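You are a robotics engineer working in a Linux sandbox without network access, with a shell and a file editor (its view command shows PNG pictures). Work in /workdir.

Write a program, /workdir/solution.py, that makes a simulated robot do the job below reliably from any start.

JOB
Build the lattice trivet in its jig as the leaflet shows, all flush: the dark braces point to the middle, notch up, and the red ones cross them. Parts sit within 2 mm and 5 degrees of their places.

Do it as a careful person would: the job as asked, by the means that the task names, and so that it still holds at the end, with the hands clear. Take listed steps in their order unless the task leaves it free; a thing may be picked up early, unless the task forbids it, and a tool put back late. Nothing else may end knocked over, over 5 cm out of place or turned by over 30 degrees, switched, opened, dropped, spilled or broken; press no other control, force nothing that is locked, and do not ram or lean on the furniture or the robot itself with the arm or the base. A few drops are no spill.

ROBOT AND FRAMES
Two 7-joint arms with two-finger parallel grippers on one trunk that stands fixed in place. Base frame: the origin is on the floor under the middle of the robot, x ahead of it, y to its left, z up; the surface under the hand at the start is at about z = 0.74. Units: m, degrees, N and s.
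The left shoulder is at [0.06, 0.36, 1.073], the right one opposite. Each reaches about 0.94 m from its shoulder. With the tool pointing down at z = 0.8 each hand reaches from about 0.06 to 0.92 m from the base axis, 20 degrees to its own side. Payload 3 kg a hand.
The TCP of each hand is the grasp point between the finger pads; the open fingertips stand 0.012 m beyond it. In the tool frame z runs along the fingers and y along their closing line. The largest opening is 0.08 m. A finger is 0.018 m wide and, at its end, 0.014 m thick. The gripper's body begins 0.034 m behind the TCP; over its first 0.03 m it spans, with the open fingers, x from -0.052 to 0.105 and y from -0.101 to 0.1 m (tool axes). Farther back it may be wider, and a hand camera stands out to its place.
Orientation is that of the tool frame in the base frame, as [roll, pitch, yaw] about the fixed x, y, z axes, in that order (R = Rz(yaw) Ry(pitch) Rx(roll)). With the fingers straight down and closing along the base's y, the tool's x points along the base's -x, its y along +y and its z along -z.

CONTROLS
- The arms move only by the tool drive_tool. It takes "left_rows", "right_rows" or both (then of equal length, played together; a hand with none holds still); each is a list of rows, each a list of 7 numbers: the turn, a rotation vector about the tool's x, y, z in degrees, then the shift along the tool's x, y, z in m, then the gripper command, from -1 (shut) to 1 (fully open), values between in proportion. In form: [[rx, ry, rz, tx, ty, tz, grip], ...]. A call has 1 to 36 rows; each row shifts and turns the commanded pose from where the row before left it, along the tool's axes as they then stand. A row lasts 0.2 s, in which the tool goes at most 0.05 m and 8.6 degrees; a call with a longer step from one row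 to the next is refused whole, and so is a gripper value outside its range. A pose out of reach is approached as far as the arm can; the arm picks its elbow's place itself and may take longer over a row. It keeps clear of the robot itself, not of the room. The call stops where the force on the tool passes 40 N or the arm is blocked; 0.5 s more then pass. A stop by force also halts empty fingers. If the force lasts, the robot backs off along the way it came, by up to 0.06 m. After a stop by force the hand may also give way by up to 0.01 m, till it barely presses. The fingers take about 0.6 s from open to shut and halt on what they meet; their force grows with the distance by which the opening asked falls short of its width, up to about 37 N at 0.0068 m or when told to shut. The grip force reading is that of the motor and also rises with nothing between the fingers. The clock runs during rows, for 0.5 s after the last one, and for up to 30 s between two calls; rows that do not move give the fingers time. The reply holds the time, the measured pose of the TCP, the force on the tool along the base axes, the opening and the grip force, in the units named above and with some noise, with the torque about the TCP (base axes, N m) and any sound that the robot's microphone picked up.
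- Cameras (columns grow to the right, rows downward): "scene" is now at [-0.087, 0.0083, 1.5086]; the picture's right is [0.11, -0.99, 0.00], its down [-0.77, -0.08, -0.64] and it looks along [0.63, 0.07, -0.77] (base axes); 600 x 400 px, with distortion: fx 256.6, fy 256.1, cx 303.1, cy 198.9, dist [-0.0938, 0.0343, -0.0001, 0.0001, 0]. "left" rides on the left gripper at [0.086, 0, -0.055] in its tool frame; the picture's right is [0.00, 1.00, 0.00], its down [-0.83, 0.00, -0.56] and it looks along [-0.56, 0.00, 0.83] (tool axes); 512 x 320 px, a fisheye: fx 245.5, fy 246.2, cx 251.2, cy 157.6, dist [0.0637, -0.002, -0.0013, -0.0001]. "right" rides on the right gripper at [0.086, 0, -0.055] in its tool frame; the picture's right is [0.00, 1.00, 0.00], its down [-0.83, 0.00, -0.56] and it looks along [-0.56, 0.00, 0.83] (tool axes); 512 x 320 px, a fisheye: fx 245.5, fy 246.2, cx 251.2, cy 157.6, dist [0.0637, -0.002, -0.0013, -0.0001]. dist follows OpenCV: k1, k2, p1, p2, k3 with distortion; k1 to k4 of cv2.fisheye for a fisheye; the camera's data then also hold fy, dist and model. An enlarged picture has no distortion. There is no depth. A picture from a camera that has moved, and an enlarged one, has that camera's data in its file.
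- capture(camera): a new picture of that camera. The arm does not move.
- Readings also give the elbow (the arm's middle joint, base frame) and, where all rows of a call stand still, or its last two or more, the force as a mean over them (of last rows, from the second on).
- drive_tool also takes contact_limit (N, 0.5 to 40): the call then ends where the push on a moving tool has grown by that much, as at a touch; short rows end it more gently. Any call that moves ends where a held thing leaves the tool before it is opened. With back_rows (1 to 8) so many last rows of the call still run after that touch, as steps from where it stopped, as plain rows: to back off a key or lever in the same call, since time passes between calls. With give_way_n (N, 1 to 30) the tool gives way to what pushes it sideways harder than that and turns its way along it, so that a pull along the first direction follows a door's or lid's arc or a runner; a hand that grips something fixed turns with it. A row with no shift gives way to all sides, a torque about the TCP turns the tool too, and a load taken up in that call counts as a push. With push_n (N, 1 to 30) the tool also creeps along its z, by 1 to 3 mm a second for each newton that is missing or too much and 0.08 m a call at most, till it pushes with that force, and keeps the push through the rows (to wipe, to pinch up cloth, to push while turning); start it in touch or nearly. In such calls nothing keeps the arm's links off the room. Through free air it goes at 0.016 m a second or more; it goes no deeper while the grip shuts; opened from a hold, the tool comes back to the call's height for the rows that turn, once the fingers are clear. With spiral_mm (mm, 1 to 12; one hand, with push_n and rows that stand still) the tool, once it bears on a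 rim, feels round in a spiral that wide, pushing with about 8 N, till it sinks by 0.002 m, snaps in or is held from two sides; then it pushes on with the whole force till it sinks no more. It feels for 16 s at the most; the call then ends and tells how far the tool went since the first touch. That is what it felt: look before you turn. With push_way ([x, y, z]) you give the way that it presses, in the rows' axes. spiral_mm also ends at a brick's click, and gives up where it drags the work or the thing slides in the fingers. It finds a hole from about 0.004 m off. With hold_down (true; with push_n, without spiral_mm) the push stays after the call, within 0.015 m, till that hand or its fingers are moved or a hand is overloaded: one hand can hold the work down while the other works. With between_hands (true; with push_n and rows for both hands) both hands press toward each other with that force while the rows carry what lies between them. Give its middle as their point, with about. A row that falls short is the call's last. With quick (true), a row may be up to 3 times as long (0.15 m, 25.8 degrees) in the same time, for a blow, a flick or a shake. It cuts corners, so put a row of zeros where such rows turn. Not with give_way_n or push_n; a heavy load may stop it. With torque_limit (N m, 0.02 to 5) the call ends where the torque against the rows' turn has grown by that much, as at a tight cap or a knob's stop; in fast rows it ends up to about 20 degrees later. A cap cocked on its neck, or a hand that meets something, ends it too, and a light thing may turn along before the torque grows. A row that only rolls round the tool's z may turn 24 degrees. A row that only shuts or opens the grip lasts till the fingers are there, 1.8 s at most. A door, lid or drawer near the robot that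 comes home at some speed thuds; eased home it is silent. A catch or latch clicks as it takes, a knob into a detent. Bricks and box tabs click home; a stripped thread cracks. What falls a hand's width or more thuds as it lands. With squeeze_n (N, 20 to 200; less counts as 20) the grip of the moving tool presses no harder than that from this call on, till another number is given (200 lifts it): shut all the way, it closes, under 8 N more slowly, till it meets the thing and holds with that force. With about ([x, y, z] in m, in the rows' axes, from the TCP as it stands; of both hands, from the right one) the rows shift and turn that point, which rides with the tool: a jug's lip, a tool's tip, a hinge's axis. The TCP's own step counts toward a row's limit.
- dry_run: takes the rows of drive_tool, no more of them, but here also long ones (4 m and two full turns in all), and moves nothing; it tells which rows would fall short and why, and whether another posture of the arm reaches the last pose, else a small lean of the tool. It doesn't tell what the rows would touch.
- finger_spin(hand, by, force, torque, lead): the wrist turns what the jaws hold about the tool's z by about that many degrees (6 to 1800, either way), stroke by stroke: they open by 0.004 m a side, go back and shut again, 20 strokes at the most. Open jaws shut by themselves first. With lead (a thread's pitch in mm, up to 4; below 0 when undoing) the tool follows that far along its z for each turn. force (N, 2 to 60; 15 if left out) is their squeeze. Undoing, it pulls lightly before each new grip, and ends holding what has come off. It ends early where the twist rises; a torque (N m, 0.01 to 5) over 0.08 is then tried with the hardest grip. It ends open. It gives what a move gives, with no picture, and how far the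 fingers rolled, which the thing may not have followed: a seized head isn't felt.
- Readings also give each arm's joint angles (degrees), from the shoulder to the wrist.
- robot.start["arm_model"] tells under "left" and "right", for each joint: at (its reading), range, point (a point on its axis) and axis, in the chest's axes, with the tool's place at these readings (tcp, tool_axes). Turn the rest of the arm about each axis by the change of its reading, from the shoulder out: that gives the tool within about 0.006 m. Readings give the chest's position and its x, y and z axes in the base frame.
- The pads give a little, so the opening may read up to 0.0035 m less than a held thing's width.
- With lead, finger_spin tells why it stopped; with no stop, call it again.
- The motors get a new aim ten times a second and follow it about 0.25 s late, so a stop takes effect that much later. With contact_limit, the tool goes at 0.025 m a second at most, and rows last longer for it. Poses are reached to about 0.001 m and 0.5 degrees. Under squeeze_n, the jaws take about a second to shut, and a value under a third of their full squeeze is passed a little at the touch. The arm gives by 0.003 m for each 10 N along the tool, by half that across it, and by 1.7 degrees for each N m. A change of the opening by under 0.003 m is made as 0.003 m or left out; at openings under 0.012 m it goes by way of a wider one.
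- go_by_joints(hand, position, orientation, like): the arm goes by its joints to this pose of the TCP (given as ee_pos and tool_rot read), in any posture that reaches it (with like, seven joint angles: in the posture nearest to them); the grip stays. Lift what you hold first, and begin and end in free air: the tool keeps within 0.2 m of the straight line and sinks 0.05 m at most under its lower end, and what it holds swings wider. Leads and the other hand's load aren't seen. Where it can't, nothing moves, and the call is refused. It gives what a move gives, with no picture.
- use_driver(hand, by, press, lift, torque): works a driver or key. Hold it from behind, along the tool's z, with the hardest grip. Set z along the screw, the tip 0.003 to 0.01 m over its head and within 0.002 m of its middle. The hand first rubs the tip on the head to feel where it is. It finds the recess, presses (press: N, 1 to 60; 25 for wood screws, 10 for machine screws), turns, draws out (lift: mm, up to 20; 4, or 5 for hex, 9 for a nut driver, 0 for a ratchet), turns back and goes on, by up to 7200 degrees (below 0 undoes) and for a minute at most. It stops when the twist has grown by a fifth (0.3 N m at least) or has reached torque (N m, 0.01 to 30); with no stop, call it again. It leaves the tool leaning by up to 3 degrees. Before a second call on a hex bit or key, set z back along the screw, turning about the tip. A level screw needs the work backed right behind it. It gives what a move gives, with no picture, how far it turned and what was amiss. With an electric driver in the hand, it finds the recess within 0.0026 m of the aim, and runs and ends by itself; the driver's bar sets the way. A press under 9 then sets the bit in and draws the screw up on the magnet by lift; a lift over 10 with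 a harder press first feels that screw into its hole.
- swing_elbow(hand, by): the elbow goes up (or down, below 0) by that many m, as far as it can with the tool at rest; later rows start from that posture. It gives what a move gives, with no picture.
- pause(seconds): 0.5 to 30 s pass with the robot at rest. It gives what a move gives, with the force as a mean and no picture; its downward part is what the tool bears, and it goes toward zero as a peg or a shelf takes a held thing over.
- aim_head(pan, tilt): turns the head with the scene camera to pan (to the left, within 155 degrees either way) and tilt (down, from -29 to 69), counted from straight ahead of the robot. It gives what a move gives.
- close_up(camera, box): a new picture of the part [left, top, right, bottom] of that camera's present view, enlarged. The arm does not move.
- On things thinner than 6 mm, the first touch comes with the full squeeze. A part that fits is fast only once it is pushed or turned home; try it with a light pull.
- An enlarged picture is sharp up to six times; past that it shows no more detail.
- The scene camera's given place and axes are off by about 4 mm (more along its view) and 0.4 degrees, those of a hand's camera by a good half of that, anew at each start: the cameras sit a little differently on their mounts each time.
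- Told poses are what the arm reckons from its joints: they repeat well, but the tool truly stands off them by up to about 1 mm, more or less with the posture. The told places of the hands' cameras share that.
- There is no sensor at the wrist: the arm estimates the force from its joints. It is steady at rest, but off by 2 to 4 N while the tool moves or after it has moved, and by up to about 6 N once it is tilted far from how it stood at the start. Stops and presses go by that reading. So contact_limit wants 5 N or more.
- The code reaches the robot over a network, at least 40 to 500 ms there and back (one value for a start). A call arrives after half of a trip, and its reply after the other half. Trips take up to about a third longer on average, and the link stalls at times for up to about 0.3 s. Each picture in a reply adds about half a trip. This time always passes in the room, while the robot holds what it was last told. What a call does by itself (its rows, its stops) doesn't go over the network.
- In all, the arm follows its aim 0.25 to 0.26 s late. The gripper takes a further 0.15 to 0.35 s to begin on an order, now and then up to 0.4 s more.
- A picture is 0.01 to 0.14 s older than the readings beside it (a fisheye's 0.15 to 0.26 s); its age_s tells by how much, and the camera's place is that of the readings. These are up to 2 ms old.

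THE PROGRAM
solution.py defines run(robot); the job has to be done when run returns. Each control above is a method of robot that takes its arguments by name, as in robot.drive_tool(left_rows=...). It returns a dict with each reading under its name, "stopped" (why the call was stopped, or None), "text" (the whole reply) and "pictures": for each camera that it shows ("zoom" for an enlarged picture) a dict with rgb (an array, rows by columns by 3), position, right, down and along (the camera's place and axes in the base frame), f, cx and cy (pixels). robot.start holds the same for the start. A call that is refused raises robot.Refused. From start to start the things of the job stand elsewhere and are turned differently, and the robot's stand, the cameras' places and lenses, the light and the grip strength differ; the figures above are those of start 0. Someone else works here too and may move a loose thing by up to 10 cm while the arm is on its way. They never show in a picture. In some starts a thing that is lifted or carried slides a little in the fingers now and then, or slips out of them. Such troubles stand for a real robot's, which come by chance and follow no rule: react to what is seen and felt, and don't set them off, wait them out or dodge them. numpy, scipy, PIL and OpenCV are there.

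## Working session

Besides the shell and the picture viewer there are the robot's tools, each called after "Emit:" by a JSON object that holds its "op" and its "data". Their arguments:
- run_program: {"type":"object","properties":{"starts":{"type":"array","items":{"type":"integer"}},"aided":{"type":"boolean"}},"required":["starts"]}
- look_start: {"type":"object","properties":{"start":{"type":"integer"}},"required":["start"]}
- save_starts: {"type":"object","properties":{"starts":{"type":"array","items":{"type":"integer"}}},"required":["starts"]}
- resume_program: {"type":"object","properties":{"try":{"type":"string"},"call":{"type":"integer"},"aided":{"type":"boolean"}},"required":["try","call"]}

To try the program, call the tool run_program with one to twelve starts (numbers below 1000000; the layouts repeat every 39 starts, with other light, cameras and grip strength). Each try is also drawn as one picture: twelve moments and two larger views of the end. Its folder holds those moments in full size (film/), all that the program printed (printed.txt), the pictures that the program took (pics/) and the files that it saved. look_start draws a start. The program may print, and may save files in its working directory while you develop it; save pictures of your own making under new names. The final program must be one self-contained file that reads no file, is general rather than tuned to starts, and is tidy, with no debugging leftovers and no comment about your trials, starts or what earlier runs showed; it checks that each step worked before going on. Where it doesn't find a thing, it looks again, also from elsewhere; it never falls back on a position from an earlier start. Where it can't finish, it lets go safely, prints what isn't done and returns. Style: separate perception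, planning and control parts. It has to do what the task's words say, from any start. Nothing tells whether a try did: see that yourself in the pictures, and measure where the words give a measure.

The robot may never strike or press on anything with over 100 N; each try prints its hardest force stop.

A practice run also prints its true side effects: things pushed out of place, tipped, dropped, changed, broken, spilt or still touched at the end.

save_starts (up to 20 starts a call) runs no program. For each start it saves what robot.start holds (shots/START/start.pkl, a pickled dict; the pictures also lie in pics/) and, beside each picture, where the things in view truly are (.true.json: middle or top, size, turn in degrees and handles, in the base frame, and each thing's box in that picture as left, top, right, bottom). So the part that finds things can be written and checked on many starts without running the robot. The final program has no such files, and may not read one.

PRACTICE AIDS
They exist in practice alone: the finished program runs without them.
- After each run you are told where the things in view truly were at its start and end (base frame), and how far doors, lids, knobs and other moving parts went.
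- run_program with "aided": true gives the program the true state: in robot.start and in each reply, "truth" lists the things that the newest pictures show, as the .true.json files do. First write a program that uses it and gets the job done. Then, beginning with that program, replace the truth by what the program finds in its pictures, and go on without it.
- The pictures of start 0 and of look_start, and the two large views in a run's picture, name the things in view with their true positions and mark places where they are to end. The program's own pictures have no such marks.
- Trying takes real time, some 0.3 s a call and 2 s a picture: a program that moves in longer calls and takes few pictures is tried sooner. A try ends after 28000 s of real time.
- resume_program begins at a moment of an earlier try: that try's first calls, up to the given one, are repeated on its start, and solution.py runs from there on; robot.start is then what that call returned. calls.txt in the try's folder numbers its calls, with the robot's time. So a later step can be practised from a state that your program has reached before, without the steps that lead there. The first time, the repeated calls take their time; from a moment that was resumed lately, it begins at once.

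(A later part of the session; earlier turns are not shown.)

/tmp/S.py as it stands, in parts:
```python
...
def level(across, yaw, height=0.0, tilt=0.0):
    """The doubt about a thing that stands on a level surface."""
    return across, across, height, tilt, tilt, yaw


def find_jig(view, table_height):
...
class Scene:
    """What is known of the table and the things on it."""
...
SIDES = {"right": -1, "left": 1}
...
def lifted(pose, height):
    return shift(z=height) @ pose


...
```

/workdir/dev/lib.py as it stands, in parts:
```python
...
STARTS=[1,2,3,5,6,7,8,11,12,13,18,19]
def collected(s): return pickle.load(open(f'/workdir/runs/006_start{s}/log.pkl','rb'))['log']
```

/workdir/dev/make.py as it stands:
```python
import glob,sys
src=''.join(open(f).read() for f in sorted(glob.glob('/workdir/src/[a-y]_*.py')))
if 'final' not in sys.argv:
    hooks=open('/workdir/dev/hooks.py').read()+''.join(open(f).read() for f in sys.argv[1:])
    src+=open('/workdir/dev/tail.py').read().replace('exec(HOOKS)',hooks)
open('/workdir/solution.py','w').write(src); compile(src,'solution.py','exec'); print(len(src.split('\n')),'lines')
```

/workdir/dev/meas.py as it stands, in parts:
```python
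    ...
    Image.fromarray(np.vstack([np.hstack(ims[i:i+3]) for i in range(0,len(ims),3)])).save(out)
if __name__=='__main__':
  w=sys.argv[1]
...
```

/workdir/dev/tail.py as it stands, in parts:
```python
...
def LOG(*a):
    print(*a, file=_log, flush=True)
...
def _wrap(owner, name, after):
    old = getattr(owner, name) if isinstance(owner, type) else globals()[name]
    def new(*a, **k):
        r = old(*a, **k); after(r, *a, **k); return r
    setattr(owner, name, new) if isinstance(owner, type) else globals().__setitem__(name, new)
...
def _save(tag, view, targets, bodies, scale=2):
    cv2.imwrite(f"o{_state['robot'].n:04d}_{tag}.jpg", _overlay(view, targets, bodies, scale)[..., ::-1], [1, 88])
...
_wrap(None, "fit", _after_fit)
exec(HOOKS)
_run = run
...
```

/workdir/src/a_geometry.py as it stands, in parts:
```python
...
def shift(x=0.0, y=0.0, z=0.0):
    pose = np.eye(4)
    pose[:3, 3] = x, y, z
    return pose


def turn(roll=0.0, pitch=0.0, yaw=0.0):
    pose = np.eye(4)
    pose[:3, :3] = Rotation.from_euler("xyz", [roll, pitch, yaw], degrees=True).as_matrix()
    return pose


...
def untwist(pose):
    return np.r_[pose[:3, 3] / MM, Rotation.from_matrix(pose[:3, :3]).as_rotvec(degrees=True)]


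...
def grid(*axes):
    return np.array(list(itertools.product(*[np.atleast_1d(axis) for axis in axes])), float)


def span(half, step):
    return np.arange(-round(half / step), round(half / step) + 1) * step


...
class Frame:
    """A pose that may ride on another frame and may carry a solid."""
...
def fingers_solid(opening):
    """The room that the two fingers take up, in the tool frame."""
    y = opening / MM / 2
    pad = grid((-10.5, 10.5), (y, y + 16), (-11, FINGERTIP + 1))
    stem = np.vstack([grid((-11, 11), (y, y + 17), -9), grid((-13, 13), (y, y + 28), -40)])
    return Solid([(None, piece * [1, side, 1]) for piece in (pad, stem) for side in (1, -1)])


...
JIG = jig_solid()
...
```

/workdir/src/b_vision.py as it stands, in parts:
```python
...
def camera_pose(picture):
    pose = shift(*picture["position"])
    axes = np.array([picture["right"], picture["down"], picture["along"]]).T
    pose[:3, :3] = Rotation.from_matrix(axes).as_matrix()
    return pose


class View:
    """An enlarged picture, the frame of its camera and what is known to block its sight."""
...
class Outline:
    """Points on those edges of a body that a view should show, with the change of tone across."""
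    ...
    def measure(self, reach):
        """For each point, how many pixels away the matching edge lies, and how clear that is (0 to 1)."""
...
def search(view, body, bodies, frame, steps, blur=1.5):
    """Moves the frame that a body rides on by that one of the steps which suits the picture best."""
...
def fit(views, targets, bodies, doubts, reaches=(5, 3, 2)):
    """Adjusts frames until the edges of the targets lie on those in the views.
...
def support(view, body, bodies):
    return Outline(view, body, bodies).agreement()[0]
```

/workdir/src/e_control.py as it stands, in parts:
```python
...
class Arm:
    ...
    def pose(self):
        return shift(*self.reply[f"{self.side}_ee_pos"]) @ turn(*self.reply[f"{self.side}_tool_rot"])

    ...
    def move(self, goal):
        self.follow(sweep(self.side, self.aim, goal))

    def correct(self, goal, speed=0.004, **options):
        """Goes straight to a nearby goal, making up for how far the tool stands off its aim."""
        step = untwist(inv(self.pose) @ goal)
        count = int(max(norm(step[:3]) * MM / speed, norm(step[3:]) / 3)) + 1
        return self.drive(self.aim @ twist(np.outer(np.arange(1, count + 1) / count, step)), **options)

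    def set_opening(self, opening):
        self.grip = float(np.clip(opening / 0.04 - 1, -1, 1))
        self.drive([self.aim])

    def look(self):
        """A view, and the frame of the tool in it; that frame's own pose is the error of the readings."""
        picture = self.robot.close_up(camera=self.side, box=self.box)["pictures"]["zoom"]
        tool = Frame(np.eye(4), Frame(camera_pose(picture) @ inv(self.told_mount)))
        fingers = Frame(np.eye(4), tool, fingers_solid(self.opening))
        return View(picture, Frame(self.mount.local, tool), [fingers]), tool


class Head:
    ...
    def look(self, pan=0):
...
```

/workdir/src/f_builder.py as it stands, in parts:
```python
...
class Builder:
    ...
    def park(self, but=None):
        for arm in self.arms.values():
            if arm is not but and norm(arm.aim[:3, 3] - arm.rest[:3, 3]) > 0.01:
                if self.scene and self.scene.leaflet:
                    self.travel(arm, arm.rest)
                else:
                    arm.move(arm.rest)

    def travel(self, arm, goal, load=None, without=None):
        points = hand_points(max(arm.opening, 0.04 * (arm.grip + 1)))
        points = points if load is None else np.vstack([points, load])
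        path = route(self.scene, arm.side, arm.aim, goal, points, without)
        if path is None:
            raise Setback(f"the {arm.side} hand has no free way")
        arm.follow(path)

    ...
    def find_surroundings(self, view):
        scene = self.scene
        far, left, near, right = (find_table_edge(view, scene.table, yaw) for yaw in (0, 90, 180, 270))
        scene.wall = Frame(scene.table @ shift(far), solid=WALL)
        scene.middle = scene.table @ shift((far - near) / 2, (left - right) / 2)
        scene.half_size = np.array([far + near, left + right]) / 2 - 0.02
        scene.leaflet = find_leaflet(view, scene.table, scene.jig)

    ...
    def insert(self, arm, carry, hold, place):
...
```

```bash
cd /workdir && cat > dev/replay.py <<'E'
"""usage: replay.py RUN_DIR [extra hook files]  -> /tmp/rp/dev.txt"""
import sys,os,pickle,glob,subprocess,shutil
def load(d):
    f=open(d+'/rec.pkl','rb'); start=pickle.load(f); R=[]
    while True:
        try: R.append(pickle.load(f))
        except EOFError: break
    return start,R
class Fake:
    class Refused(Exception): pass
    def __init__(s,d): s.start,s.R=load(d); s.i=0
    def __getattr__(s,name):
        def call(**kw):
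            if s.i>=len(s.R): raise SystemExit('end of record')
            n,k,r=s.R[s.i]
            if n!=name: raise SystemExit(f'diverged at {s.i+1}: {n} vs {name}')
            s.i+=1; return r
        return call
if __name__=='__main__':
    d=os.path.abspath(sys.argv[1])
    src=''.join(open(f).read() for f in sorted(glob.glob('/workdir/src/[a-y]_*.py')))
    src+=open('/workdir/dev/tail.py').read().replace('exec(HOOKS)',open('/workdir/dev/hooks.py').read()+''.join(open(f).read() for f in sys.argv[2:]))
    shutil.rmtree('/tmp/rp',ignore_errors=True); os.makedirs('/tmp/rp'); os.chdir('/tmp/rp'); open('sol.py','w').write(src)
    g={'__name__':'sol'}; exec(compile(src,'/tmp/rp/sol.py','exec'),g); g['run'](Fake(d))
E
cat > /tmp/h.py <<'E'
def _af(r,views,targets,bodies,doubts,**k):
    if targets[0].solid is JIG:
        LOG("fit",untwist(targets[0].pose),support(views[0],targets[0],bodies)); _save("jig",views[0],targets,bodies)
_wrap(None,"fit",_af)
_wrap(None,"search",lambda r,v,b,*a,**k: LOG("search",untwist(b.pose)))
E
python3 dev/replay.py runs/008_start18 /tmp/h.py >/dev/null; grep -v '#' /tmp/rp/dev.txt | head; ls /tmp/rp
```

```text
search [626.  82. 752.   0.   0.   0.]
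fit [628.76  81.95 747.73   0.     0.    -0.25] 0.956083705249831
search [789.94 106.25 735.73   0.     0.     2.25]
search [624.78  85.97 753.73   0.     0.    -0.25]
fit [624.07  83.11 757.28   0.     0.     0.15] 0.9227587421504925
Traceback (most recent call last):
  File "/tmp/rp/sol.py", line 1108, in run
    _run(rec)
    ~~~~^^^^^
  File "/tmp/rp/sol.py", line 1020, in run
dev.txt
o0010_jig.jpg
o0012_jig.jpg
rec.pkl
sol.py
```

View /tmp/rp/o0012_jig.jpg

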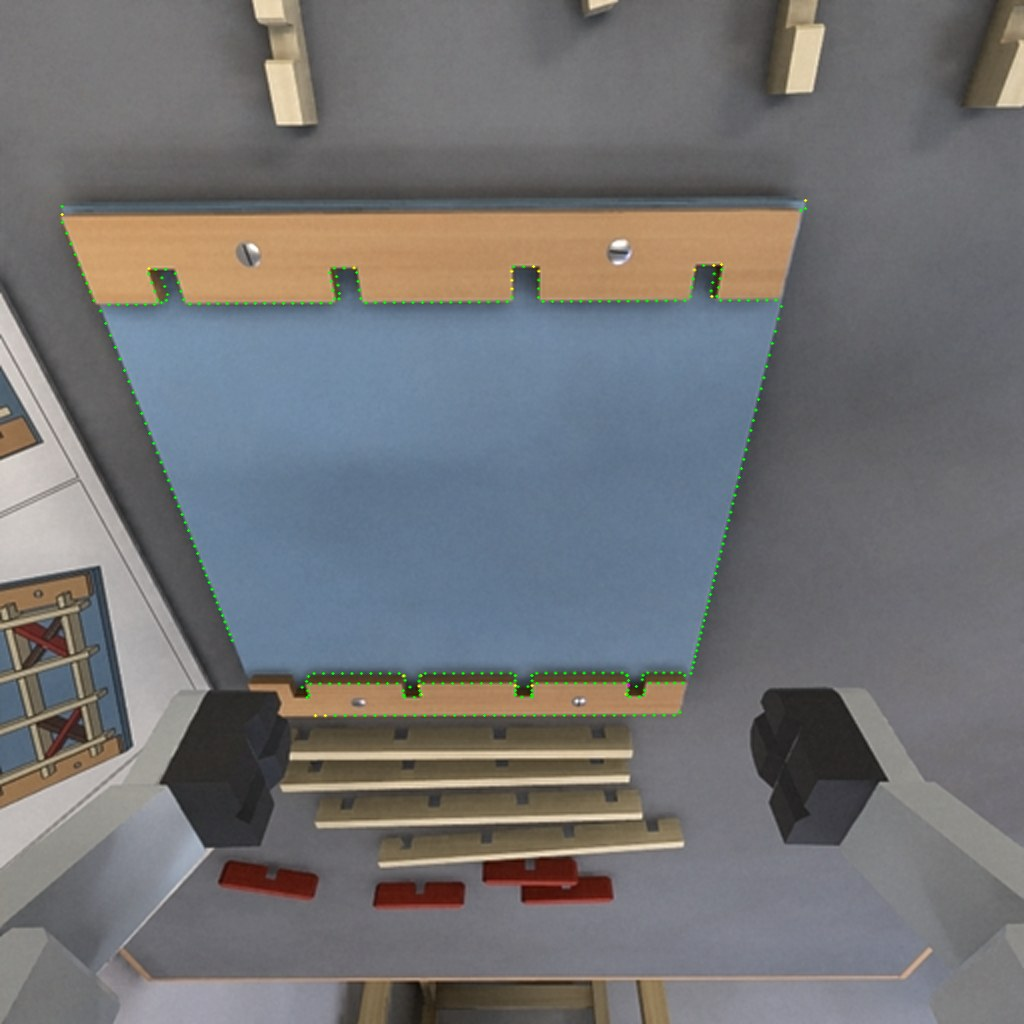

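```bash
cd /workdir && cat > /tmp/t7.py <<'E'
import sys; sys.path.insert(0,'/workdir/dev')
from lib import *
st=pickle.load(open('/workdir/shots/7/start.pkl','rb'))
def rms(views,jig):
    R=[];W=[]
    for v in views:
        o=Outline(v,jig,[jig]); a,c=o.measure(2); R.append(a); W.append(c*o.weight)
    R=np.concatenate(R);W=np.concatenate(W); return np.sqrt(np.average(np.minimum(R**2,1),weights=W))
TM=shift(.086,0,-.0538); TM[:3,:3]=Rotation.from_matrix(np.array([[0,1,0],[-.827,0,-.5622],[-.5622,0,.827]]).T).as_matrix()
for s in STARTS:
    L=collected(s); j=pickle.load(open(f'/workdir/dev/layout{s}.pkl','rb'))[0]
    for h,idx in(('right',(5,6)),('left',(9,10))):
        out=[]
        for fs in(1,.99,1.01):
            jig=Frame(j.copy(),solid=JIG); jig.local[2,3]=.752; views=[];tools=[]
            for k in idx:
                pic=dict(L[k]['pic']); pic['f']*=fs; tool=Frame(np.eye(4),Frame(camera_pose(pic)@inv(TM))); views.append(View(pic,Frame(TM,tool),[Frame(np.eye(4),tool,fingers_solid(.08))])); tools.append(tool)
            search(views[1],jig,[jig],jig,grid(span(18,2),span(18,2),0,0,0,0),blur=3)
            m=tuple(v.camera for v in views)
            fit(views,[jig],[jig],{jig:level(3,1),m:(3,3,5,.3,.3,.3),**{t:(.3,.3,.3,.06,.06,.06) for t in tools}},reaches=(14,10,6,3,2))
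            out.append(rms(views,jig))
            if fs==1: res=(untwist(inv(TM)@m[0].local),untwist(jig.pose)[[0,1,5]],[untwist(t.local) for t in tools][0])
        print(s,h,*res,np.array(out))
E
python3 /tmp/t7.py
```

```text
1 right [ 0.602 -0.227  3.507 -0.252 -0.248 -0.182] [675.477  36.463  -0.023] [-0.011 -0.007  0.089  0.067 -0.073 -0.007] [0.373 0.395 0.37 ]
1 left [ 1.497  1.539  3.94  -0.11   0.123 -0.039] [676.059  34.045  -0.001] [-0.015  0.036  0.403 -0.027  0.057 -0.116] [0.319 0.338 0.314]
2 right [ 1.466  0.019 -6.567 -0.08  -0.007 -0.037] [623.771  35.648  -0.089] [-0.001  0.023  0.227 -0.005  0.002  0.022] [0.352 0.372 0.348]
2 left [ 2.016 -0.534  4.185 -0.183  0.204  0.113] [624.934  32.915  -0.029] [ 0.011  0.031  0.037 -0.022  0.045 -0.066] [0.477 0.469 0.49 ]
3 right [-1.418  0.043 -1.    -0.187 -0.097 -0.004] [623.97  -16.005  -0.084] [ 0.015 -0.024 -0.62   0.025 -0.041  0.053] [0.358 0.378 0.35 ]
3 left [ 1.174  0.202 -1.435 -0.121  0.259  0.157] [624.856 -15.164  -0.115] [ 0.025  0.022  0.317  0.002  0.052 -0.083] [0.341 0.352 0.342]
5 right [-2.01   0.248  1.532  0.045 -0.079  0.038] [724.47   36.444   0.062] [ 0.021 -0.022 -0.131  0.029  0.023  0.095] [0.397 0.414 0.389]
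5 left [-1.159 -0.003  2.082  0.164  0.001  0.087] [724.584  34.296   0.089] [-0.009 -0.019  0.088  0.018  0.009 -0.057] [0.415 0.427 0.417]
6 right [-3.229  2.852  1.706  0.101  0.007  0.197] [627.138  35.265   0.15 ] [-0.004 -0.063 -0.02   0.08   0.08   0.109] [0.42  0.434 0.418]
6 left [ 1.218  2.443 -3.878 -0.135  0.008 -0.049] [624.488  35.485  -0.153] [ 0.002  0.032  0.191 -0.007  0.05   0.004] [0.362 0.379 0.361]
7 right [ 0.636 -0.298  2.9    0.067 -0.024 -0.022] [724.572  35.444   0.085] [-0.012  0.011 -0.117 -0.023  0.021  0.032] [0.467 0.458 0.466]
7 left [-1.047 -1.437 -3.392 -0.057  0.152  0.178] [724.612  35.443   0.028] [ 0.015 -0.022  0.082 -0.001  0.037 -0.05 ] [0.457 0.472 0.45 ]
8 right [ 0.339  0.712  5.733  0.129 -0.096 -0.113] [625.351 136.902  -0.057] [-0.008 -0.009  0.055  0.041  0.038  0.003] [0.439 0.459 0.429]
8 left [ 0.785  3.267 -2.623  0.054  0.145  0.028] [625.213 133.895   0.122] [-0.009  0.04   0.443 -0.05   0.154 -0.049] [0.475 0.491 0.467]
11 right [-2.577  0.15  -1.016  0.291 -0.271 -0.157] [626.737 135.194   0.163] [ 0.042 -0.019  0.596  0.041  0.173  0.016] [0.393 0.411 0.39 ]
11 left [ 1.466  1.811  0.843 -0.003  0.22   0.015] [624.123 134.325  -0.09 ] [-0.008  0.035  0.221 -0.028 -0.004 -0.096] [0.402 0.409 0.403]
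12 right [-1.018  1.609 -2.127 -0.035 -0.263 -0.133] [724.935 -64.962  -0.107] [ 0.003 -0.029  0.142 -0.031  0.031  0.072] [0.399 0.412 0.397]
12 left [-1.995 -1.33   2.89   0.364  0.033  0.1  ] [723.898 -65.129  -0.308] [-0.003 -0.044  0.288  0.007  0.046 -0.027] [0.363 0.389 0.363]
13 right [ 0.478 -0.621  2.644  0.183 -0.163 -0.166] [626.349  34.735  -0.166] [ 0.005  0.012 -0.052  0.093  0.015  0.061] [0.409 0.428 0.403]
13 left [ 0.462  2.101 -3.236 -0.084  0.159  0.088] [625.893  35.786   0.175] [-0.01   0.028  0.049 -0.016  0.107 -0.055] [0.459 0.4   0.463]
18 right [-1.352 -1.484  4.834  0.101  0.065  0.091] [625.184  84.14    0.013] [ 0.022 -0.001  0.028  0.035  0.032  0.058] [0.361 0.357 0.375]
18 left [-1.168  0.648 -1.044  0.013 -0.086  0.023] [625.857  86.003   0.165] [-0.01  -0.007  0.211  0.006 -0.001 -0.025] [0.358 0.376 0.362]
19 right [ 2.505  0.519  1.203 -0.04  -0.032 -0.09 ] [723.961  84.903  -0.101] [-0.038  0.014  0.266 -0.004  0.051 -0.   ] [0.394 0.412 0.384]
19 left [1.676 1.334 3.46  0.155 0.225 0.073] [726.131  85.504   0.141] [-0.002  0.034  0.243 -0.049  0.07  -0.089] [0.383 0.399 0.38 ]
```

```bash
cd /workdir && cat > /tmp/x.py <<'E'
def _run2(robot):
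    b=Builder(robot); b.park(); view=b.head.look(); jig=find_jig(view,.74); b.scene=Scene(jig); b.find_surroundings(view)
    jig.local[2,3]=.752
    for arm in b.arms.values():
        b.park(but=arm); i=-SIDES[arm.side]
        for x,y,z,yaw,pitch in ((-.03,-.07,.17,90,0),(0,-.05,.25,90,-10),(0,-.06,.06,90,0),(-.06,-.06,.035,90,0),(-.07,-.05,.09,40,0),(-.12,-.03,.17,0,0),(-.08,0,.10,0,-20),(-.05,-.08,.05,0,0),(-.08,.03,.13,-45,0),(-.04,.04,.10,-80,10)):
            try: b.travel(arm,jig.pose@shift(x,y*i,z)@turn(180,pitch,180+yaw*i)); arm.look()
            except Setback as e: LOG(e)
        b.travel(arm,jig.pose@shift(-.07,-.05*i,.05)@turn(180,0,180+40*i)); arm.set_opening(0); arm.move(lifted(arm.aim,-.032))
        arm.correct(lifted(arm.aim,-.012),speed=.002,contact_limit=6); LOG('touch',arm.pose[2,3]); arm.look(); arm.move(lifted(arm.aim,.05))
run=_run2
E
python3 dev/make.py /tmp/x.py
```

```text
1118 lines
```

Emit:
{"op": "run_program", "data": {"starts": [18,2,6]}}

```text
start 18: the program ran to its end; ended at 100 s after 62 calls; force stops 0; side effects: none; picture: runs/009_start18/film.png
truly, at the start (base frame, m): 
truly, at the end (base frame, m):

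start 2: the program ran to its end; ended at 81 s after 60 calls; force stops 0; side effects: none; picture: runs/009_start2/film.png
truly, at the start (base frame, m): 
truly, at the end (base frame, m):

start 6: the program ran to its end; ended at 92 s after 60 calls; force stops 0; side effects: none; picture: runs/009_start6/film.png
truly, at the start (base frame, m): 
truly, at the end (base frame, m):
```

```bash
cd /workdir; ls; wc -l src/*.py dev/*.py; ls runs; cat src/a_geometry.py
```

```text
dev
pics
runs
shots
solution.py
src
start0
  158 src/a_geometry.py
  189 src/b_vision.py
  201 src/c_finding.py
  203 src/d_planning.py
  100 src/e_control.py
  169 src/f_builder.py
   41 dev/collect.py
  103 dev/eng0.py
   34 dev/explore_base.py
   28 dev/hooks.py
   26 dev/lib.py
    6 dev/make.py
   44 dev/meas.py
   11 dev/mont.py
   24 dev/replay.py
   58 dev/tail.py
 1395 total
001_start0
003_start1
004_start1
005_start1
006_start1
006_start11
006_start12
006_start13
006_start18
006_start19
006_start2
006_start3
006_start5
006_start6
006_start7
006_start8
007_start1
008_start18
009_start18
009_start2
009_start6
"""Builds the lattice trivet in its jig.

Perception fits models of the jig and the parts to edges in the pictures. Planning picks a hand
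and a grip that reach both a part and its place. Control carries the part there, lines it up in
the hand camera, seats it and checks it. Lengths are in m and angles in degrees; poses are 4 x 4.
"""
import itertools
from collections import namedtuple

import cv2
import numpy as np
from numpy.linalg import inv, norm
from scipy import ndimage
from scipy.spatial import ConvexHull
from scipy.spatial.transform import Rotation

# ------------------------------------------------------------------------------------------------
# Geometry and models
# ------------------------------------------------------------------------------------------------

MM = 1e-3


def shift(x=0.0, y=0.0, z=0.0):
    pose = np.eye(4)
    pose[:3, 3] = x, y, z
    return pose


def turn(roll=0.0, pitch=0.0, yaw=0.0):
    pose = np.eye(4)
    pose[:3, :3] = Rotation.from_euler("xyz", [roll, pitch, yaw], degrees=True).as_matrix()
    return pose


def twist(steps):
    """Poses from rows of a shift in mm and a rotation vector in degrees."""
    steps = np.asarray(steps, float)
    poses = np.tile(np.eye(4), steps.shape[:-1] + (1, 1))
    poses[..., :3, 3] = steps[..., :3] * MM
    poses[..., :3, :3] = Rotation.from_rotvec(steps[..., 3:], degrees=True).as_matrix()
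    return poses


def untwist(pose):
    return np.r_[pose[:3, 3] / MM, Rotation.from_matrix(pose[:3, :3]).as_rotvec(degrees=True)]


def apply(pose, points):
    """Points moved by a pose, or by each of a stack of poses."""
    points = np.asarray(points, float)
    moved = points @ np.swapaxes(pose[..., :3, :3], -1, -2)
    return moved + (pose[:3, 3] if pose.ndim == 2 else pose[:, None, :3, 3])


def heading(pose):
    return np.degrees(np.arctan2(pose[1, 0], pose[0, 0]))


def grid(*axes):
    return np.array(list(itertools.product(*[np.atleast_1d(axis) for axis in axes])), float)


def span(half, step):
    return np.arange(-round(half / step), round(half / step) + 1) * step


class Solid:
    """A shape made of convex pieces, each a material and its corners in mm."""

    def __init__(self, pieces):
        self.materials = [material for material, _ in pieces]
        self.corners = [np.array(corners) * MM for _, corners in pieces]
        hulls = [ConvexHull(corners) for corners in self.corners]
        planes = [np.unique(hull.equations.round(7), axis=0) for hull in hulls]
        most = max(map(len, planes))
        self.planes = np.array([np.resize(piece, (most, 4)) for piece in planes])
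        self.edges = np.array([
            hull.points[np.delete(hull.simplices[face], corner)]
            for hull in hulls for (face, corner), other in np.ndenumerate(hull.neighbors)
            if face < other and hull.equations[face, :3] @ hull.equations[other, :3] < 0.999])
        self.low, self.high = self.edges.min((0, 1)), self.edges.max((0, 1))

    def distance(self, points):
        """How far the points lie outside the shape; never more than the true distance."""
        sides = np.einsum("...k,pqk->...pq", points, self.planes[..., :3]) + self.planes[..., 3]
        return sides.max(-1).min(-1)


class Frame:
    """A pose that may ride on another frame and may carry a solid."""

    def __init__(self, local, parent=None, solid=None):
        self.local, self.parent, self.solid = local, parent, solid

    @property
    def pose(self):
        return self.local if self.parent is None else self.parent.pose @ self.local

    def rides_on(self, other):
        return self is other or (self.parent is not None and self.parent.rides_on(other))


# Sizes in mm. A part has its origin in its middle, x along its length and z toward its notches.
HEIGHT, PITCH, NOTCH_DEPTH, RAIL_HEIGHT, BASE_HEIGHT = 17.0, 62.0, 8.6, 7.0, 12.0
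LINES = np.array([-1.5, -0.5, 0.5, 1.5]) * PITCH
FINGERTIP = 12.5


def notch_wall(x, side, half_width):
    """Corners of a notch's chamfered wall at x, with the wood on the given side of it."""
    top, sides = HEIGHT / 2, (-half_width, half_width)
    return np.vstack([grid(x, sides, (top - NOTCH_DEPTH, top - 1.6)), grid(x + side, sides, top)])


def bar_solid():
    top, bed, sides = HEIGHT / 2, HEIGHT / 2 - NOTCH_DEPTH, (-4, 4)
    starts = [grid(-113, sides, (bed, top))] + [notch_wall(x + 4.2, 1, 4) for x in LINES]
    ends = [notch_wall(x - 4.2, -1, 4) for x in LINES] + [grid(113, sides, (bed, top))]
    teeth = [np.vstack(tooth) for tooth in zip(starts, ends)]
    return Solid([("pale", piece) for piece in [grid((-113, 113), sides, (-top, bed))] + teeth])


def brace_solid(material):
    top, bed, sides = HEIGHT / 2, HEIGHT / 2 - NOTCH_DEPTH, (-3.5, 3.5)
    half = np.vstack([notch_wall(3.7, 1, 3.5), grid(3.7, sides, -top), grid(34.2, sides, (-top, top)),
                      grid(36.4, 0, (-top, top)), grid(37.7, 0, (1.4 - top, top - 1.4))])
    pieces = [half, half * [-1, 1, 1], grid((-3.7, 3.7), sides, (-top, bed))]
    return Solid([(material, piece) for piece in pieces])


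def jig_solid():
    """The jig has its origin in the middle of its floor and its rails along x."""
    pieces = [("blue", grid((-124, 124), (-132, 132), (-BASE_HEIGHT, 0)))]
    teeth = zip(np.r_[-120, LINES + 4.6], np.r_[LINES - 4.6, 120])
    rail = [grid(tooth, (102, 113.6), (0, RAIL_HEIGHT)) for tooth in teeth]
    rail.append(grid((-120, 120), (113.6, 130), (0, RAIL_HEIGHT)))
    return Solid(pieces + [("rail", piece * [1, side, 1]) for piece in rail for side in (1, -1)])


def fingers_solid(opening):
    """The room that the two fingers take up, in the tool frame."""
    y = opening / MM / 2
    pad = grid((-10.5, 10.5), (y, y + 16), (-11, FINGERTIP + 1))
    stem = np.vstack([grid((-11, 11), (y, y + 17), -9), grid((-13, 13), (y, y + 28), -40)])
    return Solid([(None, piece * [1, side, 1]) for piece in (pad, stem) for side in (1, -1)])


NOTCH_UP, NOTCH_DOWN = 0, 180
Kind = namedtuple("Kind", "name colour solid length width stances")
BAR = Kind("bar", "pale", bar_solid(), 226 * MM, 8 * MM, (NOTCH_UP, NOTCH_DOWN))
DARK = Kind("dark brace", "dark", brace_solid("dark"), 75.4 * MM, 7 * MM, (NOTCH_UP,))
RED = Kind("red brace", "red", brace_solid("red"), 75.4 * MM, 7 * MM, (NOTCH_DOWN,))
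JIG = jig_solid()
# The leaflet is a board that leans back over a flat foot; its origin is the middle of its lower edge.
LEAFLET = Solid([("paper", np.vstack([grid((0, 3), (-211, 211), 0), grid((153, 156), (-211, 211), 255)])),
                 (None, grid((3, 195), (-211, 211), (0, 2)))])
WALL = Solid([(None, grid((0, 100), (-1000, 1000), (0, 1000)))])
```

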